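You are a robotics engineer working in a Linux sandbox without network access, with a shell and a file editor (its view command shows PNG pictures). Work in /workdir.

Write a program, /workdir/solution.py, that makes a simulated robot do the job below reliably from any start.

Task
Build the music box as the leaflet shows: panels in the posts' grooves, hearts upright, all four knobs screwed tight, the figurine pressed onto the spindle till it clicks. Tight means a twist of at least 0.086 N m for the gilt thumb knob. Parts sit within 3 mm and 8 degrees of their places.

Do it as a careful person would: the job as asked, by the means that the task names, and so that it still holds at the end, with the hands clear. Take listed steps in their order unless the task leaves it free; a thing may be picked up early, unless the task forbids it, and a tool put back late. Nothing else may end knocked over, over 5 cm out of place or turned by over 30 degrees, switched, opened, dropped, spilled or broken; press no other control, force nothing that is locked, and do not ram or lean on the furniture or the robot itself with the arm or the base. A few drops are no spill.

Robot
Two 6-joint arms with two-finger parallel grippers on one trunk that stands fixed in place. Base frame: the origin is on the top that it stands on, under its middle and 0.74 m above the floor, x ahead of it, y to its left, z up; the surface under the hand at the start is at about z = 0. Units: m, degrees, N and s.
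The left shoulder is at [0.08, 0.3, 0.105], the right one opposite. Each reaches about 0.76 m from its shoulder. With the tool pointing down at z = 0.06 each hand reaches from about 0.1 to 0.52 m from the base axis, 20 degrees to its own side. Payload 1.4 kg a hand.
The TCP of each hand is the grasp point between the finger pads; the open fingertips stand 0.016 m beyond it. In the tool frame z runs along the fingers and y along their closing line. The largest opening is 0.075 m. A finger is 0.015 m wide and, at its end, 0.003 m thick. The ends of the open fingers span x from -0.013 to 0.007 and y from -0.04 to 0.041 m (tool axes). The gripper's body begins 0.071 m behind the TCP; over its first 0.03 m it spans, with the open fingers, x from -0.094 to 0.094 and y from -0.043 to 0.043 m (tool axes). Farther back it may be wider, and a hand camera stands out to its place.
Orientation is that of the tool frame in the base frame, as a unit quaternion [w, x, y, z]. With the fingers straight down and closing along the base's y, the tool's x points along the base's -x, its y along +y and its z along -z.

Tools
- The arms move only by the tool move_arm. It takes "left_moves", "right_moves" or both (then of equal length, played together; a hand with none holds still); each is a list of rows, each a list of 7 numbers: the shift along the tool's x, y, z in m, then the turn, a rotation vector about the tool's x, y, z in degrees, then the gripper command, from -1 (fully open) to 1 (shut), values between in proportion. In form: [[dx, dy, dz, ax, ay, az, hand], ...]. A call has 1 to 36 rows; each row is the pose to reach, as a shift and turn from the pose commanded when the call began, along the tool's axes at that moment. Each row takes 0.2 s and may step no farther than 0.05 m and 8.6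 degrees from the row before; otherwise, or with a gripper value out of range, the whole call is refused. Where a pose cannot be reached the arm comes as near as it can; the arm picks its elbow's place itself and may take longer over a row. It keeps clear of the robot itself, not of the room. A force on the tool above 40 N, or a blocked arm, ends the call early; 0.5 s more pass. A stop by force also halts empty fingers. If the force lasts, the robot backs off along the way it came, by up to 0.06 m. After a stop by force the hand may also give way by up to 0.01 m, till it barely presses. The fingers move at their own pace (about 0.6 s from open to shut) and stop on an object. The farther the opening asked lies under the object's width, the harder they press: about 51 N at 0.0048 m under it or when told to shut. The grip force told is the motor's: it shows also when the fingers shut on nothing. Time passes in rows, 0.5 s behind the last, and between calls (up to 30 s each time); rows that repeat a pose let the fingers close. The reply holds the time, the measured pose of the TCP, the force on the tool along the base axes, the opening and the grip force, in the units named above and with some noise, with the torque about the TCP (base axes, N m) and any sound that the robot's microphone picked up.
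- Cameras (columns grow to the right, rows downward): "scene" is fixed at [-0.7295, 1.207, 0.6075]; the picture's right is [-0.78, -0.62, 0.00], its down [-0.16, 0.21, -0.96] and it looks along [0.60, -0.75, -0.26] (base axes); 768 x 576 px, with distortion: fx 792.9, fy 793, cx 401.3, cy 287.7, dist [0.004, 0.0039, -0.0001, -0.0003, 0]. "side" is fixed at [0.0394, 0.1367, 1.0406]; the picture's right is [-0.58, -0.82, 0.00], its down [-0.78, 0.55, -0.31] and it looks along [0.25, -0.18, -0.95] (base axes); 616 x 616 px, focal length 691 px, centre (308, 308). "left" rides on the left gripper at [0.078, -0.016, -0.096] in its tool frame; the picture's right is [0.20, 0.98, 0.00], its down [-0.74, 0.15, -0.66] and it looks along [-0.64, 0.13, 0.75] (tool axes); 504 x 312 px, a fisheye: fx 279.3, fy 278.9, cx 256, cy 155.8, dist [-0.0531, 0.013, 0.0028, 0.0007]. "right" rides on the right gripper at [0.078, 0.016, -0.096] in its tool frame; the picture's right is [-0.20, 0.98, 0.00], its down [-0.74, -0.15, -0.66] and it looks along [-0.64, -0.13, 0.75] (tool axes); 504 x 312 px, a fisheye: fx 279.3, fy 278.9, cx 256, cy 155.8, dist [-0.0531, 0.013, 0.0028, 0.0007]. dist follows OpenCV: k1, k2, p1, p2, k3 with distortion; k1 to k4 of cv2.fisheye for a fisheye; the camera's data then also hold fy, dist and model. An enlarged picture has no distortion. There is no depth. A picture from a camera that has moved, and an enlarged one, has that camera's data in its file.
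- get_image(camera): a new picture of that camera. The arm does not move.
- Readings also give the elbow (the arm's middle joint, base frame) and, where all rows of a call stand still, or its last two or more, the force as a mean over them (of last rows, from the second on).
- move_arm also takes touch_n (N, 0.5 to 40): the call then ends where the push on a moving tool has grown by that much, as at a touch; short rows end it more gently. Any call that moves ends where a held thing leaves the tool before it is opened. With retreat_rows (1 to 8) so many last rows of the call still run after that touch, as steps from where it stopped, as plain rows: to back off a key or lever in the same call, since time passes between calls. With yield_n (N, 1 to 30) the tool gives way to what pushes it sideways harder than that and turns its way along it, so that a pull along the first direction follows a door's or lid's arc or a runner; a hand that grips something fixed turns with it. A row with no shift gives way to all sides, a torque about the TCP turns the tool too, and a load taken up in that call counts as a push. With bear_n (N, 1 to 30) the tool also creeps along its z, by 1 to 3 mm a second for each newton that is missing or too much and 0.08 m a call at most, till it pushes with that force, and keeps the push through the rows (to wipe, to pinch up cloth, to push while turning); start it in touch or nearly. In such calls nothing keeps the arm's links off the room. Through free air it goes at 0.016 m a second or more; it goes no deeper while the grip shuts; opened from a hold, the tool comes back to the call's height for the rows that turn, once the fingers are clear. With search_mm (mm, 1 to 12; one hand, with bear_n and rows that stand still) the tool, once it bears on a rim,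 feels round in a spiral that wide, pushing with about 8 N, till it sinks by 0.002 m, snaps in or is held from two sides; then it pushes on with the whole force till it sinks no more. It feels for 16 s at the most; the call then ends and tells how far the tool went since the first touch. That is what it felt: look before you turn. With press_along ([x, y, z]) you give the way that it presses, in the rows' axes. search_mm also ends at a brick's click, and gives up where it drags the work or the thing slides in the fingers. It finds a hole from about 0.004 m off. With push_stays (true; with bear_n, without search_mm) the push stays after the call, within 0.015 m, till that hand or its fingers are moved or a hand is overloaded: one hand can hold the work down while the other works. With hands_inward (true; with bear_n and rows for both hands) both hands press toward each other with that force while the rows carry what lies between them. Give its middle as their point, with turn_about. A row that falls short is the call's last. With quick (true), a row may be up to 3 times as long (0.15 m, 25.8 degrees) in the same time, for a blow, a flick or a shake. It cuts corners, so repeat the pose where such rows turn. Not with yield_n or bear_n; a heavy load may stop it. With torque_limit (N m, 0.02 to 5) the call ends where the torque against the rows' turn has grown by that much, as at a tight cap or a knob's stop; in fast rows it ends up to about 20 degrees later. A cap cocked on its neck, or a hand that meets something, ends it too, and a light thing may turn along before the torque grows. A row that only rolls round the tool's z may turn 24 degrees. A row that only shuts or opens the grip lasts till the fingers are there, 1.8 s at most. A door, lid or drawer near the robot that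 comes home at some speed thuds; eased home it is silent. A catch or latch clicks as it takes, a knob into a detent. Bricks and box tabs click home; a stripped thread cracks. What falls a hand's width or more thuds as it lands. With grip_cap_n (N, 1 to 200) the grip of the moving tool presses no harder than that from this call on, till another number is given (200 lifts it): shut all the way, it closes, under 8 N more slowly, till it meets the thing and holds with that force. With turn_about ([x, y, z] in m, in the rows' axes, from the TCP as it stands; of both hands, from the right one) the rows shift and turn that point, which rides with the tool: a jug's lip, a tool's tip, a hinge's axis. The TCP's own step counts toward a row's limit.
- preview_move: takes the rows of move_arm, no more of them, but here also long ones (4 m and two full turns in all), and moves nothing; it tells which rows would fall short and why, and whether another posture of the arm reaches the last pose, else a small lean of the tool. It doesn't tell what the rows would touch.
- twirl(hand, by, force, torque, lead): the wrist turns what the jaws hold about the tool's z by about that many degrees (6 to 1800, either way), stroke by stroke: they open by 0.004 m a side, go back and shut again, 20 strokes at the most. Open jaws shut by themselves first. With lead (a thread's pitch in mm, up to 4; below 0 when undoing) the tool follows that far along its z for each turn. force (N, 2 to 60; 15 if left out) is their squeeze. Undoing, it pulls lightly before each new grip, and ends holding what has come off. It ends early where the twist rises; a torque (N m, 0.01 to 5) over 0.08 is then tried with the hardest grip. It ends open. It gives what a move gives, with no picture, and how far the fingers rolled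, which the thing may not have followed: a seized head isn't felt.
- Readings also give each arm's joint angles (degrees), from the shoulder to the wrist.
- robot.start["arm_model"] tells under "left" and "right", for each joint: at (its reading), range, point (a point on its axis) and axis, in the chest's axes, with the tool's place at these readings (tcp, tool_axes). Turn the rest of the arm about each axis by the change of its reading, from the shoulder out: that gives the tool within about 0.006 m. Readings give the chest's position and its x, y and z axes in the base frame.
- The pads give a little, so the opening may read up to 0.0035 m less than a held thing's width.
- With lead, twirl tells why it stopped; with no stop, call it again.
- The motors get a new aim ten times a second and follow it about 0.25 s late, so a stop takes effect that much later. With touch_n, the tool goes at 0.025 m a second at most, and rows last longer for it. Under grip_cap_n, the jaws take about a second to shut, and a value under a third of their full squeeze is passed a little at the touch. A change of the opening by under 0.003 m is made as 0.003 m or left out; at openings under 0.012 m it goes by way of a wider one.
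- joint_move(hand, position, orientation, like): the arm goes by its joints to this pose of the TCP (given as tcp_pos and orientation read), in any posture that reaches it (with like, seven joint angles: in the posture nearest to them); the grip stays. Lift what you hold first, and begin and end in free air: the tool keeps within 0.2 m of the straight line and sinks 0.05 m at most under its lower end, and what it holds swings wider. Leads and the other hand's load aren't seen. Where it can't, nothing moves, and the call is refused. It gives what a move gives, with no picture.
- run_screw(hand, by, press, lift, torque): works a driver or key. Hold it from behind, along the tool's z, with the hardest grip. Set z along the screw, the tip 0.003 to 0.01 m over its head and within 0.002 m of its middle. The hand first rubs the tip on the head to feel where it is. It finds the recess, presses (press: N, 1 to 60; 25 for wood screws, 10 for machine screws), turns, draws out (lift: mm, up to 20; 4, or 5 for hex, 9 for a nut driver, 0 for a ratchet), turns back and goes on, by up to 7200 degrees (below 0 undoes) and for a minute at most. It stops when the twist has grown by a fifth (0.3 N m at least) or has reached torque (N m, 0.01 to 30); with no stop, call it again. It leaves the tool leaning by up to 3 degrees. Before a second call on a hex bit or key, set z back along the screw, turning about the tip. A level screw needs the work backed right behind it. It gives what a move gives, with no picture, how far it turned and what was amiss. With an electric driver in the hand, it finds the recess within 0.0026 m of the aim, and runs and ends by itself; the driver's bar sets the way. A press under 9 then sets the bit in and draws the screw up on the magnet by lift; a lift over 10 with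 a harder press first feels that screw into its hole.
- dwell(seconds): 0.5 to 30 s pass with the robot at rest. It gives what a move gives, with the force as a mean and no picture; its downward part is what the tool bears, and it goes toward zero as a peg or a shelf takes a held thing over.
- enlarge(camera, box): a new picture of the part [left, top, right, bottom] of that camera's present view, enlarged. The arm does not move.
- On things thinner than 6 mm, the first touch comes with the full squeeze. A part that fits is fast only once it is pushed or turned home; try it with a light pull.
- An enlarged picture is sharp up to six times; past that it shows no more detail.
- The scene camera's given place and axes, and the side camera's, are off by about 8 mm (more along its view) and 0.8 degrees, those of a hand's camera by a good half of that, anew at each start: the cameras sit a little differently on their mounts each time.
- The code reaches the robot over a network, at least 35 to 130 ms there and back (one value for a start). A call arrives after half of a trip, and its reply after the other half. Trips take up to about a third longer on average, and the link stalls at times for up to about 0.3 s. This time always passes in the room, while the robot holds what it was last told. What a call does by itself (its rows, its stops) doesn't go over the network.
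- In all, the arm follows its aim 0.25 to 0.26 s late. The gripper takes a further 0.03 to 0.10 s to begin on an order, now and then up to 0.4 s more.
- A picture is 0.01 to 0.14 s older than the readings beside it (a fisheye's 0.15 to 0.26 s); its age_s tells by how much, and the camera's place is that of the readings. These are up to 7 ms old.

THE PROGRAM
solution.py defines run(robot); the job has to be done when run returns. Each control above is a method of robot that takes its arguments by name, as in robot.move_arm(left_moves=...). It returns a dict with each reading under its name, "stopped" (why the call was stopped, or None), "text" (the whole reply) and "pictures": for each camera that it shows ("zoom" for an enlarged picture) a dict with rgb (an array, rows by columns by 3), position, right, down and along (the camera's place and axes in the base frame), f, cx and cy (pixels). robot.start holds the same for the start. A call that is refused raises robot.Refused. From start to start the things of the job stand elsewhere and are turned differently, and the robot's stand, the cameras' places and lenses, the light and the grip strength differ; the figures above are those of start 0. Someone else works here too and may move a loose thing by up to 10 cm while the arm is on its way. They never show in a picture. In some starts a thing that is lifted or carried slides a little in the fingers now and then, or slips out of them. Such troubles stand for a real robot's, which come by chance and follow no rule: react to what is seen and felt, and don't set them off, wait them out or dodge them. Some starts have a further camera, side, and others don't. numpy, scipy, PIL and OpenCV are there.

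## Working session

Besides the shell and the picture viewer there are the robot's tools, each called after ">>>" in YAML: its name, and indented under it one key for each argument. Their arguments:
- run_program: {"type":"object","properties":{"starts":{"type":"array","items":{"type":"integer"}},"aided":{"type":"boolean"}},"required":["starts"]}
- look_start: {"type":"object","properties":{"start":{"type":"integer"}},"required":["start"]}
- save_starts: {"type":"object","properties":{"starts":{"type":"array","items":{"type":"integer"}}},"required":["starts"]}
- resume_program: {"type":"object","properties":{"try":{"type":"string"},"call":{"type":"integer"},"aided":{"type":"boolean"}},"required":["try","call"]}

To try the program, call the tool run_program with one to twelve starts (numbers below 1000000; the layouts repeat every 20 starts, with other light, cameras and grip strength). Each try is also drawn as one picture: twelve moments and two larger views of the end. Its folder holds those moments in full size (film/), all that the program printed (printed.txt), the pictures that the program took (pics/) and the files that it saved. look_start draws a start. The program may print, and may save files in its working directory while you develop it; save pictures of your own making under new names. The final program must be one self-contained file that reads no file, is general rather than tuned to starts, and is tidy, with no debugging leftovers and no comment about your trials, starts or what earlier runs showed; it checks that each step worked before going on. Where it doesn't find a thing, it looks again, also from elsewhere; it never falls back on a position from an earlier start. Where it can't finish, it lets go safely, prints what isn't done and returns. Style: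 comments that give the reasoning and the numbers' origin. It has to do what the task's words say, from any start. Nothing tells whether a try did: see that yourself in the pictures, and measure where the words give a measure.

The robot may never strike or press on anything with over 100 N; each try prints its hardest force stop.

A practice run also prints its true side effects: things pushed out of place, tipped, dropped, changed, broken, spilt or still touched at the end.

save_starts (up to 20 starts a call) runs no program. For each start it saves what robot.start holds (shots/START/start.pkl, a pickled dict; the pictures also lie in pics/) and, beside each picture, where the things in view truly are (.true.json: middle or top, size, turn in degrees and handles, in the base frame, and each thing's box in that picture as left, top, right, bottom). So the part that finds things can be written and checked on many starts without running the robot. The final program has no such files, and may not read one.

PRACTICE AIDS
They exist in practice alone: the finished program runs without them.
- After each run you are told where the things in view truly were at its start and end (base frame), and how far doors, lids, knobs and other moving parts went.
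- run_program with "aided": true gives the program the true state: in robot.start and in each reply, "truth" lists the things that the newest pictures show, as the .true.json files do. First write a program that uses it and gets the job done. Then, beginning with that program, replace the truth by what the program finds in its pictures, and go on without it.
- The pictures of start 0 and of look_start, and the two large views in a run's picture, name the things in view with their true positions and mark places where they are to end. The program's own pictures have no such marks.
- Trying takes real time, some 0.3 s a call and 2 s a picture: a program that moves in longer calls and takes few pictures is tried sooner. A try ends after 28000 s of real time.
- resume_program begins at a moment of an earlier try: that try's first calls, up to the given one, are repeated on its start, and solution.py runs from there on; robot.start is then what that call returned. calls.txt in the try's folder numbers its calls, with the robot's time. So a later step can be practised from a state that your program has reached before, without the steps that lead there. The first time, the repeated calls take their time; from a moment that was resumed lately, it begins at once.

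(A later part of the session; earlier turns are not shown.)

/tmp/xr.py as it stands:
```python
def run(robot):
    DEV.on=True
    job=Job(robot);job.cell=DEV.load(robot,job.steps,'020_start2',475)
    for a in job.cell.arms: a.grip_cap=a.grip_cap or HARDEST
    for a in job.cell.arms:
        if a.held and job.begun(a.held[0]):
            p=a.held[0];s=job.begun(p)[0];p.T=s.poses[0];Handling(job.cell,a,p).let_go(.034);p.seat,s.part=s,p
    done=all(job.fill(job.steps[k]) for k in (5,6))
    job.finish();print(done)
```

```bash
cd /workdir && ls && wc -l src/*.py && cat dev/xr.py dev/rs.sh build.py
```

```text
build.py
dev
kin0.py
lay.py
mont.py
pics
runs
shots
solution.py
src
start0
v
    92 src/a_base.py
   218 src/b_view.py
   344 src/c_arm.py
   166 src/d_shape.py
   142 src/e_parts.py
   102 src/f_room.py
   212 src/g_find.py
   195 src/h_cell.py
   151 src/i_plan.py
   379 src/j_hand.py
   101 src/k_job.py
    35 src/z_dev.py
  2137 total
def run(robot):
    DEV.on=True
    job=Job(robot);job.cell=DEV.load(robot,job.steps,RUN,CALL)
    for a in job.cell.arms: a.grip_cap=a.grip_cap or HARDEST
    for a in job.cell.arms:
        if a.held and job.begun(a.held[0]):
            p=a.held[0];s=job.begun(p)[0];p.T=s.poses[0];Handling(job.cell,a,p).let_go(.034);p.seat,s.part=s,p
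    done=all(job.fill(job.steps[k]) for k in WHICH)
    job.finish();print(done)
# rs.sh run call which
cd /workdir; sed "s/RUN/'$1'/; s/CALL/$2/; s/WHICH/$3/" dev/xr.py > /tmp/xr.py; python3 build.py /tmp/xr.py
import glob,sys,re
final=len(sys.argv)>1 and sys.argv[1]=='final'
src=''.join(open(f).read() for f in sorted(glob.glob('/workdir/src/*.py')))
if final:
    src=''.join(l for l in src.splitlines(True) if not l.rstrip().endswith('# DEV'))
    open('/workdir/solution.py','w').write(src.rstrip()+'\n')
else:
    open('/workdir/dev/lib.py','w').write(src)
    extra=''.join(open(f).read() for f in sys.argv[1:])
    open('/workdir/solution.py','w').write(src+'\n'+extra)
```

```bash
cd /workdir && cat src/a_base.py src/b_view.py src/c_arm.py
```

```text
import contextlib
import functools
import itertools

import cv2
import numpy as np
from scipy.spatial import ConvexHull
from scipy.spatial.transform import Rotation

MM, DEG = 1e-3, np.pi / 180
EX, EY, EZ = np.eye(3)


class Trouble(Exception):
    """A step went wrong; the job looks again and repeats the step."""


# ---------------------------------------------------------------------------------------------
# Poses are 4 x 4 matrices; most helpers also take stacks of them.

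def rot(v):
    v = np.asarray(v, float)
    return Rotation.from_rotvec(v.reshape(-1, 3)).as_matrix().reshape(v.shape[:-1] + (3, 3))


def rotvec(R):
    return Rotation.from_matrix(R.reshape(-1, 3, 3)).as_rotvec().reshape(R.shape[:-1])


def pose(R=np.eye(3), p=(0, 0, 0)):
    R, p = np.asarray(R, float), np.asarray(p, float)
    T = np.zeros(np.broadcast_shapes(R.shape[:-2], p.shape[:-1]) + (4, 4))
    T[..., :3, :3], T[..., :3, 3], T[..., 3, 3] = R, p, 1
    return T


def spin(axis, angle, p=(0, 0, 0)):
    """The pose at p that is turned about axis number 0, 1 or 2."""
    T = pose(p=np.zeros(np.shape(angle) + (3,)) + p)
    i, j = (axis + 1) % 3, (axis + 2) % 3
    T[..., i, i] = T[..., j, j] = np.cos(angle)
    T[..., j, i] = np.sin(angle)
    T[..., i, j] = -T[..., j, i]
    return T


def inv(T):
    R = np.swapaxes(T[..., :3, :3], -1, -2)
    return pose(R, -(R @ T[..., :3, 3:])[..., 0])


def apply(T, points):
    return points @ np.swapaxes(T[..., :3, :3], -1, -2) + T[..., None, :3, 3]


def moved(T, shift):
    return pose(p=shift) @ T


def nudged(T, d):
    """T shifted by d[:3] and turned about its own origin by d[3:], both in the outer axes."""
    return pose(rot(d[..., 3:]) @ T[..., :3, :3], T[..., :3, 3] + d[..., :3])


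def gap(A, B):
    """The d for which nudged(A, d) is B."""
    turn = rotvec(B[..., :3, :3] @ np.swapaxes(A[..., :3, :3], -1, -2))
    return np.concatenate([B[..., :3, 3] - A[..., :3, 3], turn], -1)


def norm(v):
    return np.linalg.norm(v, axis=-1)


def unit(v):
    return v / np.maximum(norm(v), 1e-12)[..., None]


def angle_between(a, b):
    return np.arccos(np.clip((unit(a) * unit(b)).sum(-1), -1, 1))


def spread(shift, turn):
    """Six standard deviations of a pose from one for the shift and one for the turn."""
    return np.repeat([shift, turn], 3)


def in_axes(R, shift, turn):
    """A pose's covariance from standard deviations (mm, degrees) along the axes R."""
    axes = np.kron(np.eye(2), R[:3, :3]) * np.r_[np.multiply(shift, MM), np.multiply(turn, DEG)]
    return axes @ axes.T


# ---------------------------------------------------------------------------------------------
# The readings are degrees off, but the project board carries a 10 mm grid from which a picture
# tells its camera's place to about 0.1 mm. So the world frame is the board's: the origin lies on
# the table under the board's middle (where the plinth is fixed), x points away from the robot.

MAT_Z = 18 * MM
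MAT_HALF = np.array([160, 420]) * MM
PITCH = 10 * MM
# How boldly each grid line is printed (0 to 9), from -150 to 150 mm in x and from -410 to 410 mm
# in y. The pattern tells the lines apart.
BOLDNESS = [np.array([int(c) for c in text], float) for text in (
    '9555595555955559555595555955559',
    '29695295863947749378492685925868147680367812588214783147840368412595214852138631387')]


def sample(image, uv, mode=cv2.INTER_LINEAR):
    """The image's values at pixel positions of any shape; zero outside."""
    flat = np.clip(uv.reshape(-1, 2), -9, 4000).astype(np.float32)
    padded = np.pad(flat, ((0, 1024 - len(flat) % 1024), (0, 0))).reshape(-1, 1024, 2)
    values = cv2.remap(image, padded, None, mode).reshape((-1,) + image.shape[2:])
    return values[:len(flat)].reshape(uv.shape[:-1] + image.shape[2:])


class View:
    """An undistorted picture and its camera's pose T in the world (z along the view)."""

    def __init__(self, picture, T):
        self.rgb = np.ascontiguousarray(picture['rgb'][..., :3], np.uint8)
        self.f = picture['f']
        self.centre = np.array([picture['cx'], picture['cy']]) - 0.5
        self.size = np.array(self.rgb.shape[1::-1])
        self.T = T
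        self.information = self.tints = self.clear = None
        self.soft = cv2.GaussianBlur(self.rgb.astype(np.float32), (0, 0), 0.8)
        r, g, b = np.moveaxis(self.soft + 4, -1, 0)
        self.blue = ((b > 1.1 * r) & (b > 1.03 * g) & (b > 35)).astype(np.uint8)
        self.board_colour = np.log(np.median(self.soft[self.blue > 0], 0) + 2) if self.blue.any() else None
        self.light = np.log(self.rgb[..., :2].astype(np.float32).sum(2) + 10)
        self.slope = [cv2.Sobel(self.soft, -1, 1 - k, k, scale=1 / 8) for k in (0, 1)]
        # An edge counts from about 2 % of the brightness per pixel; grid lines and shadows on
        # the board do not count.
        self.gain = (1 - cv2.erode(self.blue, np.ones((3, 3), np.uint8))) / (0.02 * norm(self.soft) + 1.5)

    @property
    def eye(self):
        return self.T[:3, 3]

    def project(self, points):
        local = (points - self.eye) @ self.T[:3, :3]
        return local[..., :2] / np.maximum(local[..., 2:], 1e-4) * self.f + self.centre

    def inside(self, uv, border=2):
        return ((uv >= border) & (uv <= self.size - 1 - border)).all(-1)

    def rays(self, uv):
        """Directions through pixels, in the camera's axes."""
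        return np.concatenate([(uv - self.centre) / self.f, np.ones(uv.shape[:-1] + (1,))], -1)

    def on_level(self, uv, z):
        d = self.rays(np.asarray(uv, float)) @ self.T[:3, :3].T
        return self.eye + d * ((z - self.eye[2]) / np.minimum(d[..., 2:], -1e-3))


def grid_points(view):
    """Points on thin bright lines in the blue: rays, normals of their lines' planes, weights."""
    g = cv2.GaussianBlur(view.light, (0, 0), 1.1 if view.f < 650 else 1.8)
    d1, d2 = np.float32([[-0.5, 0, 0.5]]), np.float32([[1, -2, 1]])
    gx, gy, xx, yy = (cv2.filter2D(g, -1, k) for k in (d1, d1.T, d2, d2.T))
    xy = cv2.filter2D(gx, -1, d1.T)
    root = np.hypot(xx - yy, 2 * xy)
    across, along = (xx + yy - root) / 2, (xx + yy + root) / 2
    angle = 0.5 * np.arctan2(2 * xy, xx - yy) + np.pi / 2
    n = np.stack([np.cos(angle), np.sin(angle)], -1)
    to_crest = n * (-(gx * n[..., 0] + gy * n[..., 1]) / np.minimum(across, -1e-9))[..., None]
    mask = cv2.erode(view.blue, np.ones((5, 5), np.uint8), borderValue=0) > 0
    mask &= (across < (-0.004 if view.f < 650 else -0.002)) & (abs(along) < -0.4 * across)
    mask &= (abs(to_crest) < 0.55).all(-1)
    rays = view.rays(np.argwhere(mask)[:, ::-1] + to_crest[mask].astype(float))
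    tangents = np.c_[-n[mask][:, 1], n[mask][:, 0], np.zeros(len(rays))]
    return rays, unit(np.cross(rays, tangents)), np.minimum(-across[mask], 0.04).astype(float)


def line_axes(planes, R):
    """Per point: the world axis that is constant along its line, and the misfit of that."""
    tilt = abs(planes @ R.T)[:, :2]
    return tilt.argmax(1), tilt.min(1)


def grid_rotation(view, rays, planes, weight):
    """The camera's rotation that makes the lines run along x and y."""
    R = view.T[:3, :3]
    for scale in (0.25, 0.15, 0.1, 0.07, 0.05, 0.035, 0.025):
        run = np.eye(3)[1 - line_axes(planes, R)[0]]
        e, J = (planes @ R.T * run).sum(1), np.cross(planes @ R.T, run)
        w = weight / (1 + (e / scale) ** 2) ** 2
        R = rot(-np.linalg.solve(J.T @ (J * w[:, None]) + 1e-4 * np.eye(3), J.T @ (w * e))) @ R
    # One pixel's direction is biased by a degree or two; connected pieces of line are not.
    axis, misfit = line_axes(planes, R)
    pixel = np.round(rays[:, :2] * view.f + view.centre).astype(int)
    piece = np.zeros(len(rays), int)
    for a in (0, 1):
        mine = (axis == a) & (misfit < 0.12)
        image = np.zeros(view.blue.shape, np.uint8)
        image[pixel[mine, 1], pixel[mine, 0]] = 1
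        piece[mine] = 2 * cv2.connectedComponents(image)[1][pixel[mine, 1], pixel[mine, 0]] + a
    keep = (piece > 0) & (np.bincount(piece)[piece] >= 6)
    rays, across, weight, piece = unit(rays[keep]), np.eye(3)[axis[keep]], weight[keep], piece[keep]

    def mean(x):
        return (np.bincount(piece, x) / np.maximum(np.bincount(piece), 1))[piece]

    for _ in range(6 if keep.sum() > 100 else 0):
        d = rays @ R.T
        a, z = (d * across).sum(1), -d[:, 2]
        J = np.cross(d, (across * z[:, None] + EZ * a[:, None]) / (a * a + z * z)[:, None])
        terms = np.stack([t - mean(t) for t in (np.arctan2(a, z), *J.T)], 1)
        terms *= np.hypot(a, z)[:, None] * view.f
        e, J = terms[:, 0], terms[:, 1:]
        w = weight / (1 + mean(e * e) / 0.2 ** 2) ** 2
        R = rot(-np.linalg.solve(J.T @ (J * w[:, None]) + np.eye(3), J.T @ (w * e))) @ R
    return R


def grid_position(view, R, rays, planes, weight):
    """The camera's height from the lines' spacing, and its x and y up to whole squares."""
    axis, misfit = line_axes(planes, R)
    d = rays @ R.T
    slope = d[:, :2] / np.maximum(-d[:, 2:], 1e-3)
    w = weight * (misfit < 0.12) * np.exp(-norm(slope - np.median(slope, 0)) ** 2 / 0.18)
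    heights = (view.eye[2] - MAT_Z) * np.linspace(0.8, 1.2, 161)
    waves = [np.exp(2j * np.pi / PITCH * np.outer(heights, slope[axis == a, a])) @ w[axis == a]
             for a in (0, 1)]
    best = (abs(waves[0]) + abs(waves[1])).argmax()
    phase = -np.angle([waves[0][best], waves[1][best]]) / (2 * np.pi) * PITCH
    return np.r_[phase + np.round((view.eye[:2] - phase) / PITCH) * PITCH, heights[best] + MAT_Z]


def grid_refine(view, T, rays, planes, weight):
    """Fits the camera to the nearest grid lines. Gives the pose and its information matrix, or
    None where the lines do not fit."""
    axis, misfit = line_axes(planes, T[:3, :3])
    keep = (misfit < 0.12) & ((unit(rays) @ T[2, :3]) < -0.35)
    if keep.sum() < 300:
        return None
    rays, across, weight = rays[keep], np.eye(3)[axis[keep]], weight[keep]
    weight = weight / weight.mean()
    off_middle = norm(unit(rays) - unit(np.median(rays, 0)))
    start, stay = T, np.diag(spread(4 * MM, 1 * DEG) ** -2.0)
    for reach, scale in ((0.25, 2.5), (0.3, 1.5), (0.4, 1), (0.6, 0.6), (3, 0.4), (3, 0.3), (3, 0.3)):
        d, height = rays @ T[:3, :3].T, T[2, 3] - MAT_Z
        a, own = (d * across).sum(1), across @ T[:3, 3]
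        line = np.round((own - height * a / d[:, 2]) / PITCH) * PITCH
        n = across * height + EZ * (line - own)[:, None]
        # Residuals in units of 1/350 rad (a pixel of a wide picture), whatever the zoom.
        to_pixels = 350 / norm((n @ T[:3, :3])[:, :2])
        e = (n * d).sum(1) * to_pixels
        J = np.c_[-across[:, :2] * d[:, 2:], a, np.cross(d, n)] * to_pixels[:, None]
        w = weight / (1 + (e / scale) ** 2) ** 2 * np.exp(-(off_middle / reach) ** 2 / 2)
        # Neighbouring points share their errors: about a hundred count as one with 0.3 px.
        H = J.T @ (J * w[:, None]) / 9
        T = nudged(T, -np.linalg.solve(H + stay, J.T @ (w * e) / 9 + stay @ gap(start, T)))
    good = abs(e) < 0.5
    enough = min(good @ across[:, 0], good @ across[:, 1]) > 80
    return (T, H) if enough and np.average(good, weights=weight) > 0.65 else None


def grid_squares(view, T, doubt):
    """Shifts T by the whole squares that best suit the lines' boldness, the board's outline and
    the expected place, which is good to about `doubt`."""
    expected, view.T = view.T, T
    shifts = np.arange(-25, 26)
    lines = np.arange(-70, 71)
    clean = cv2.erode(view.blue, np.ones((3, 3), np.uint8))
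    score = []
    for a in (0, 1):
        points = np.zeros((len(lines), len(lines), 7, 3)) + MAT_Z
        points[..., a] = lines[:, None, None] * PITCH + np.array([-4, -3, -0.8, 0, 0.8, 3, 4]) * MM
        points[..., 1 - a] = (lines[:, None] + 0.5) * PITCH
        uv = view.project(points)
        ok = sample(clean, uv, cv2.INTER_NEAREST).all(2) & (norm(uv[:, :, 0] - uv[:, :, -1]) > 7)
        contrast = sample(view.light, uv) @ np.array([-3, -3, 4, 4, 4, -3, -3])
        seen = np.flatnonzero(ok.sum(1) >= 3)
        bold = np.array([np.median(contrast[i, ok[i]]) for i in seen])
        pattern = np.pad(BOLDNESS[a], 100)
        s = -0.5 * ((T[a, 3] + shifts * PITCH - expected[a, 3]) / doubt) ** 2
        for k, shift in enumerate(shifts if len(seen) >= 5 else ()):
            printed = pattern[lines[seen] + shift + len(pattern) // 2]
            likeness = unit(bold - bold.mean()) @ unit(printed - printed.mean())
            s[k] -= min(len(seen), 16) / 2 * np.log(1.05 - max(likeness, 0) ** 2)
        # Blue beyond the board's edge, or none shortly before it, speaks against a shift.
        points[..., a] += PITCH / 2
        uv = view.project(points[:, :, 3])
        blue = sample(view.blue, uv, cv2.INTER_NEAREST).sum(1) >= 3
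        on_board = abs((lines + 0.5 + shifts[:, None]) * PITCH) < MAT_HALF[a]
        near_blue = view.inside(uv)[:, sample(clean, uv, cv2.INTER_NEAREST).any(0)].sum(1) >= 6
        score.append(s - 2.0 * (~on_board @ (1.0 * blue)) - 1.0 * (on_board @ (1.0 * (near_blue & ~blue))))
    view.T = expected
    return moved(T, [shifts[s.argmax()] * PITCH for s in score] + [0])


def locate(view, doubt):
    """Replaces the view's expected camera pose by the measured one, if the grid is seen well."""
    points = grid_points(view)
    if len(points[0]) < 400:
        return False
    found = grid_refine(view, view.T, *points) if doubt < 2 * MM else None
    if found is None:
        R = grid_rotation(view, *points)
        found = grid_refine(view, pose(R, grid_position(view, R, *points)), *points)
        if found is None:
            return False
        found = grid_squares(view, found[0], max(doubt, 3 * MM)), found[1]
    if norm(found[0][:3, 3] - view.eye) > 4 * doubt + 4 * MM:
        return False
    view.T, view.information = found
    return True


# ---------------------------------------------------------------------------------------------
# The arms. Lengths and limits are those of robot.start["arm_model"], whose third joint is a dummy.

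REAL_JOINTS = [0, 1, 3, 4, 5, 6]
LOW = np.array([-148, -88, 2, -88, 2, -118]) * DEG
HIGH = np.array([173, 118, 175, 88, 178, 118]) * DEG
UPPER_ARM, FOREARM, WRIST = 0.264, np.array([-0.06, 0, 0.245]), 0.074
HAND = np.array([0.044, 0, 0.1663])  # the TCP from the wrist's middle: it is off the roll axis
FULL_OPENING, HARDEST = 75 * MM, 200
ROW_TIME = 0.2
# Measured per joint: how far the aim must lead it against friction, how much its stopping place
# scatters (it sticks and slips), half its backlash, and the wrist's extra lag in seconds.
FRICTION = np.array([0.28, 1.05, 0.8, 0.62, 0.64, 0.62]) * DEG
SCATTER = np.array([0.06, 0.16, 0.26, 0.19, 0.09, 0.14]) * DEG
BACKLASH = np.array([0.12, 0, 0, 0.04, 0.08, 0.08]) * DEG
EXTRA_LAG = np.array([0, 0, 0, 0.12, 0.12, 0.12])
STIFFNESS = np.array([80, 80, 80, 20, 10, 10])  # N m per radian of lead
# What is calibrated at each start, with its standard deviation: the base's place and turn, the
< truncated lines 330-372 >
......, 1, 2], -1, 1)),
                     side * np.arctan2(M[..., 1, 0], M[..., 1, 1])], -1)


def slack(q):
    """The least distance to a joint's end. The elbow is straight at 14 degrees, and near that the
    arm cannot be steered, so 30 degrees count as its end."""
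    return np.minimum(np.minimum(q - LOW, HIGH - q).min(-1), q[..., 2] - 30 * DEG)


def eased_shares(seconds):
    """The shares of a way that are done after each row, with a gentle start and stop."""
    steps = np.ones(int(seconds / ROW_TIME) + 1)
    steps = np.convolve(steps, (1, 2, 1)) if len(steps) > 2 else steps
    return np.cumsum(steps) / steps.sum()


def camera_pose(picture):
    R = np.array([picture['right'], picture['down'], picture['along']], float).T
    return pose(Rotation.from_matrix(R).as_matrix(), picture['position'])


class Arm:
    """One arm: calibrates itself from its pictures and moves to true world poses."""

    def __init__(self, robot, name):
        self.robot, self.name = robot, name
        self.side = 1 if name == 'right' else -1
        self.foot = pose(p=(0.06, -0.3 * self.side, 0))
        self.lens = robot.start['pictures'][name]
        self.x = np.zeros(len(UNKNOWNS))
        self.x[:3] = self.foot[:3, 3] - (0.32, -0.05, 0)  # the board lies ahead, between the arms
        self.x_first = self.x.copy()
        self.covariance = np.diag(UNKNOWNS ** 2)
        self.samples, self.board_colours = [], []
        self.fix = None
        self.link = None
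        self.read(robot.start)
        self.mount = inv(self.read_pose) @ camera_pose(self.lens)
        self.aim, self.aim_known = self.motor.copy(), False
        self.bias = np.zeros(6)
        self.opening = FULL_OPENING
        self.grip_cap = HARDEST
        self.held = self.gripped = None  # the part with the tool's pose in its frame; its width

    def read(self, reply):
        """Takes in a reply. The joint angles and the tool's pose are rounded in different ways,
        so together they tell the motors' angles best."""
        w, x, y, z = reply[self.name + '_orientation']
        self.read_pose = pose(Rotation.from_quat([x, y, z, w]).as_matrix(), reply[self.name + '_tcp_pos'])
        q = np.array(reply[self.name + '_joint angles'])[REAL_JOINTS] * DEG
        frames = links(self.side, q)
        weight = 1 / spread(0.12 * MM, 0.045 * DEG)
        J = jacobian(self.side, frames, frames[6][:3, 3]) * weight
        miss = gap(self.foot @ frames[6], self.read_pose) * weight
        self.motor = q + np.linalg.solve(J @ J.T + np.eye(6) / (0.04 * DEG) ** 2, J @ miss)
        self.link = np.clip(self.motor if self.link is None else self.link,
                            self.motor - BACKLASH, self.motor + BACKLASH)
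        self.width = reply[self.name + '_gripper_width']
        self.force = np.array(reply.get(self.name + '_mean force', reply[self.name + '_ft_force']))

    # ----- the calibrated model

    def bend(self, q, x):
        """True less read joint angles."""
        frames = links(self.side, q)
        lever = -jacobian(self.side, frames, frames[5][..., :3, 3] + 0.07 * frames[5][..., :3, 2])[..., 2]
        return x[..., ZERO] + x[..., SAG] * lever + x[..., SCALE] * np.sin(q - MID_POSTURE)

    def frames(self, q, x=None):
        x = self.x if x is None else x
        base = nudged(np.eye(4), x[..., BASE])
        return [base @ f for f in links(self.side, q + self.bend(q, x))]

    def camera_on_tool(self, x=None):
        return nudged(self.mount, (self.x if x is None else x)[..., MOUNT])

    def local_fix(self, near):
        """What the model missed in the last picture; it fades over some centimetres."""
        if self.fix is None:
            return np.zeros(6)
        away = gap(self.fix[0], near) / spread(80 * MM, 25 * DEG)
        return self.fix[1] * np.exp(-(away * away).sum(-1, keepdims=True))

    def tool(self, q=None):
        T = self.frames(self.link if q is None else q)[6]
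        return nudged(T, self.local_fix(T))

    def solve(self, T):
        """The joint readings at which the tool truly is at T."""
        true = joints_for(self.side, inv(nudged(np.eye(4), self.x[BASE])) @ nudged(T, -self.local_fix(T)))
        return true - self.bend(true - self.bend(true - self.x[ZERO], self.x), self.x)

    def solve_roughly(self, T):
        """The same to a degree or two, for very many poses."""
        return joints_for(self.side, inv(nudged(np.eye(4), self.x[BASE])) @ T) - self.bend(MID_POSTURE, self.x)

    def calibrate(self):
        """Least squares over the located pictures: the first dozen and the latest forty."""
        chosen = self.samples[:12] + self.samples[12:][-40:]
        q, seen, whiten = (np.array(part) for part in zip(*chosen))
        free = np.flatnonzero(UNKNOWNS)
        for _ in range(3 if len(chosen) < 6 else 1):
            xs = np.tile(self.x, (len(free) + 1, 1))
            xs[np.arange(len(free)) + 1, free] += 1e-5
            cameras = self.frames(q, xs[:, None])[6] @ self.camera_on_tool(xs[:, None])
            r = (whiten @ gap(seen, cameras)[..., None])[..., 0]
            r = (r / np.sqrt(1 + (norm(r[0]) / 6) ** 2 * (len(chosen) > 5))[:, None]).reshape(len(xs), -1)
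            r = np.c_[r, (xs - self.x_first)[:, free] / UNKNOWNS[free]]
            J = (r[1:] - r[0]) / 1e-5
            self.covariance[np.ix_(free, free)] = covariance = np.linalg.inv(J @ J.T)
            self.x[free] -= covariance @ J @ r[0]

    def doubt(self):
        """How far off the camera's predicted place may be."""
        xs = self.x + np.eye(len(self.x)) * 1e-5
        places = (self.frames(self.link, xs)[6] @ self.camera_on_tool(xs))[:, :3, 3]
        J = (places - (self.frames(self.link)[6] @ self.camera_on_tool())[:3, 3]) / 1e-5
        return np.sqrt(np.linalg.eigvalsh(J.T @ self.covariance @ J)[-1] + (0.5 * MM) ** 2)

    def look(self, point=None, radius=None):
        """A located picture: a wide one, or one of what lies within `radius` of a world point."""
        expected = self.tool() @ self.camera_on_tool()
        middle, half = np.array([0.0, -0.3]), 0.85
        if point is not None:
            local = apply(inv(expected), np.array([point]))[0]
            middle = np.clip(local[:2] / max(local[2], 0.02), (-0.7, -0.55), (0.7, 0.5))
            half = np.clip(radius * norm(local) / max(local[2], 0.02) ** 2, 0.2, 0.85)
        # The box is given in the fisheye's pixels; its width sets the square that comes back.
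        ends = middle + np.array([[-half, 0], [0, 0], [half, 0]])
        theta = np.arctan(norm(ends))
        bent = theta * (1 + sum(k * theta ** (2 * i + 2) for i, k in enumerate(self.lens['dist'])))
        uv = unit(ends) * bent[:, None] * self.lens['f'] + (self.lens['cx'], self.lens['cy'])
        height, width = self.lens['rgb'].shape[:2]
        row = int(np.clip(uv[1, 1], 12, height - 12))
        box = [int(max(uv[0, 0], 0)), row - 10, int(min(uv[2, 0], width)), row + 10]
        view = View(self.robot.enlarge(camera=self.name, box=box)['pictures']['zoom'], expected)
        view.hand = self  # DEV
        if locate(view, self.doubt()):
            # The model is good to about 0.4 mm and 0.1 degrees; the picture adds its own doubt.
            model = np.diag(spread(0.35 * MM, 0.09 * DEG) ** 2)
            noise = np.linalg.inv(view.information + 1e-3 * np.eye(6))
            self.samples.append((self.link.copy(), view.T, np.linalg.cholesky(np.linalg.inv(model + noise)).T))
            self.calibrate()
            plain = self.frames(self.link)[6]
            camera = plain @ self.camera_on_tool()
            view.T = nudged(camera, 4 * model @ np.linalg.solve(4 * model + noise, gap(camera, view.T)))
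            self.fix = plain, gap(plain, view.T @ inv(self.camera_on_tool()))
        if view.blue.mean() > 0.15:
            self.board_colours.append(view.board_colour)
        view.board_colour = np.median(self.board_colours or [np.log([95, 113, 132])], 0)
        view.tool, view.width = self.tool(), self.width
        view.carried = [(self.held[0].kind.shape, view.tool @ inv(self.held[1]))] if self.held else []
        DEV.saw(view, expected)  # DEV
        return view

    # ----- moving

    def send(self, aims, opening=None, **options):
        """Plays rows of commanded joint angles. Gives the reason for a stop, or None."""
        if opening is not None:
            self.opening = opening
        aims = np.clip(np.reshape(aims, (-1, 6)), LOW + 0.3 * DEG, HIGH - 0.3 * DEG)
        # Rows may be 50 mm and 8.6 degrees long; longer ones are split.
        while True:
            chain = np.vstack([self.aim, aims])
            poses = links(self.side, chain)[6]
            steps = gap(poses[:-1], poses[1:])
            length = np.maximum(norm(steps[:, :3]) / 0.048, norm(steps[:, 3:]) / (8.3 * DEG))
            parts = 1 + (length / (3 if options.get('quick') else 1)).astype(int)
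            if parts.max() == 1:
                break
            aims = np.vstack([np.linspace(a, b, n + 1)[1:] for a, b, n in zip(chain, aims, parts)])
        for first in range(0, len(aims), 36):
            batch = aims[first:first + 36]
            local = inv(links(self.side, self.aim)[6]) @ links(self.side, batch)[6]
            rows = np.c_[local[:, :3, 3], rotvec(local[:, :3, :3]) / DEG,
                         np.full(len(batch), np.clip(1 - 2 * self.opening / FULL_OPENING, -1, 1))]
            reply = self.robot.move_arm(**{self.name + '_moves': rows.tolist()}, **options)
            self.read(reply)
            self.reply = reply
            self.aim = batch[-1].copy()
            if reply['stopped']:
                self.lose_aim()
                return reply['stopped']
        return None

    def lose_aim(self):
        """After a stop the command is somewhere near the arm; regain_aim settles it."""
        self.aim, self.aim_known = self.motor.copy(), False

    def regain_aim(self):
        """In free air: one absolute move, to where the arm is, makes the command known again."""
        if not self.aim_known:
            T = self.foot @ links(self.side, self.aim)[6]
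            x, y, z, w = Rotation.from_matrix(T[:3, :3]).as_quat()
            like = np.insert(self.aim / DEG, 2, 0)
            try:
                self.read(self.robot.joint_move(hand=self.name, position=T[:3, 3].tolist(),
                                                orientation=[w, x, y, z], like=like.tolist()))
                self.aim_known, self.bias = True, np.zeros(6)
            except self.robot.Refused:
                pass

    def lead(self, q, way):
        """How far the aim must be ahead of joints that move this way. The shoulder's friction
        and sag grow with the hand's reach; the bias is what the last moves lacked."""
        frames = links(self.side, q)
        reach = norm(frames[5][:2, 3] + 0.07 * frames[5][:2, 2]) - 0.02
        lead = way * FRICTION
        lead[1] = (0.4 - 1.8 * reach + way[1] * (0.1 + 2.8 * reach)) * DEG
        return lead + self.bias

    def follow(self, path, rest=2, learn=0.3, **options):
        """Takes the links through rows of joint angles. Each joint's aim leads it by its friction
        and backlash in the way it is going, and the wrist's also by its lag."""
        path = np.vstack([self.link, np.reshape(path, (-1, 6))])
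        aims, way, anchor = [], np.zeros(6), self.link.copy()
        # A joint that is to stand still is eased off, or it would creep.
        eased = (self.aim + self.motor + self.lead(self.link, way)) / 2
        for k, q in enumerate(path[1:], 1):
            going = abs(q - anchor) > 0.04 * DEG
            way, anchor = np.where(going, np.sign(q - anchor), way), np.where(going, q, anchor)
            early = (path[min(k + 1, len(path) - 1)] - q) * EXTRA_LAG / ROW_TIME
            aims.append(np.where(way == 0, eased, q + self.lead(q, way) + way * BACKLASH + early))
        stopped = self.send(aims + aims[-1:] * rest, **options)
        if not stopped:
            self.link = np.clip(self.link - way * BACKLASH * (abs(self.motor - path[-2]) > 4 * BACKLASH),
                                self.motor - BACKLASH, self.motor + BACKLASH)
            lack = abs(way) * (self.aim - self.motor - self.lead(self.link, way))
            if learn: DEV.lead(self, way, path)  # DEV
            self.bias = np.clip(self.bias + learn * np.clip(lack, -0.6 * DEG, 0.6 * DEG), -1.2 * DEG, 1.2 * DEG)
        return stopped

    def line(self, T, speed):
        """Rows of joint angles that take the tool straight to T."""
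        start = self.tool()
        d = gap(start, T)
        return self.solve(nudged(start, d * eased_shares(max(norm(d[:3]), 0.15 * norm(d[3:])) / speed)[:, None]))

    def miss(self, T, point):
        """The shift and turn that a point riding with the tool lacks of where it would be at T."""
        return gap(self.tool() @ pose(p=point), T @ pose(p=point))

    def settle(self, T, point, within, turn=0.7 * DEG, height=1.2 * MM, tries=10):
        """Brings a point on the tool to its place. A joint cannot creep, so each try takes a
        run-up, from above, with only those joints that promise more gain than scatter."""
        limits = np.array([within, within, height, turn, turn, turn])
        for left in range(tries, -1, -1):
            error = self.miss(T, point) / limits
            if max(norm(error[:2]), *abs(error[2:])) < 1 + 0.5 * (left < tries / 2):
                DEV.log('settled after', tries - left, error * limits / spread(MM, DEG))  # DEV
                return True
            if not left:
                break
            frames = self.frames(self.link)
            J = jacobian(self.side, frames, apply(frames[6], point[None])[0]) / limits
            options = []
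            for used in list(itertools.product((0, 1), repeat=6))[1:]:
                step = np.linalg.lstsq(J.T * used, error, rcond=1e-6)[0] * used
                options.append((norm(error - step @ J) ** 2 + (SCATTER * norm(J)) ** 2 @ used, step, used))
            _, step, used = min(options, key=lambda option: option[0])
            way = np.where(J[:, 2] > 0, -1, 1) * used
            back = self.link + way * np.minimum(way * step - 0.5 * DEG, 0)
            if self.follow([back, back, self.link + step], learn=0.5):
                break
        DEV.log('not settled', error * limits / spread(MM, DEG))  # DEV
        return False

    def holds(self):
        """Whether the jaws are still as far apart as when they took the part."""
        return bool(self.held) and abs(self.width - self.gripped) < min(4 * MM, 0.6 * self.gripped)

    def fingers(self, opening, cap=HARDEST):
        """Moves the fingers alone; the call lasts till they are there."""
        options = {} if cap == self.grip_cap else {'grip_cap_n': cap}
        self.grip_cap = cap
        return self.send([self.aim], opening, **options)

    def relax(self):
        """Takes back whatever the joints push with."""
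        self.send([self.motor + self.lead(self.link, np.zeros(6))])
```

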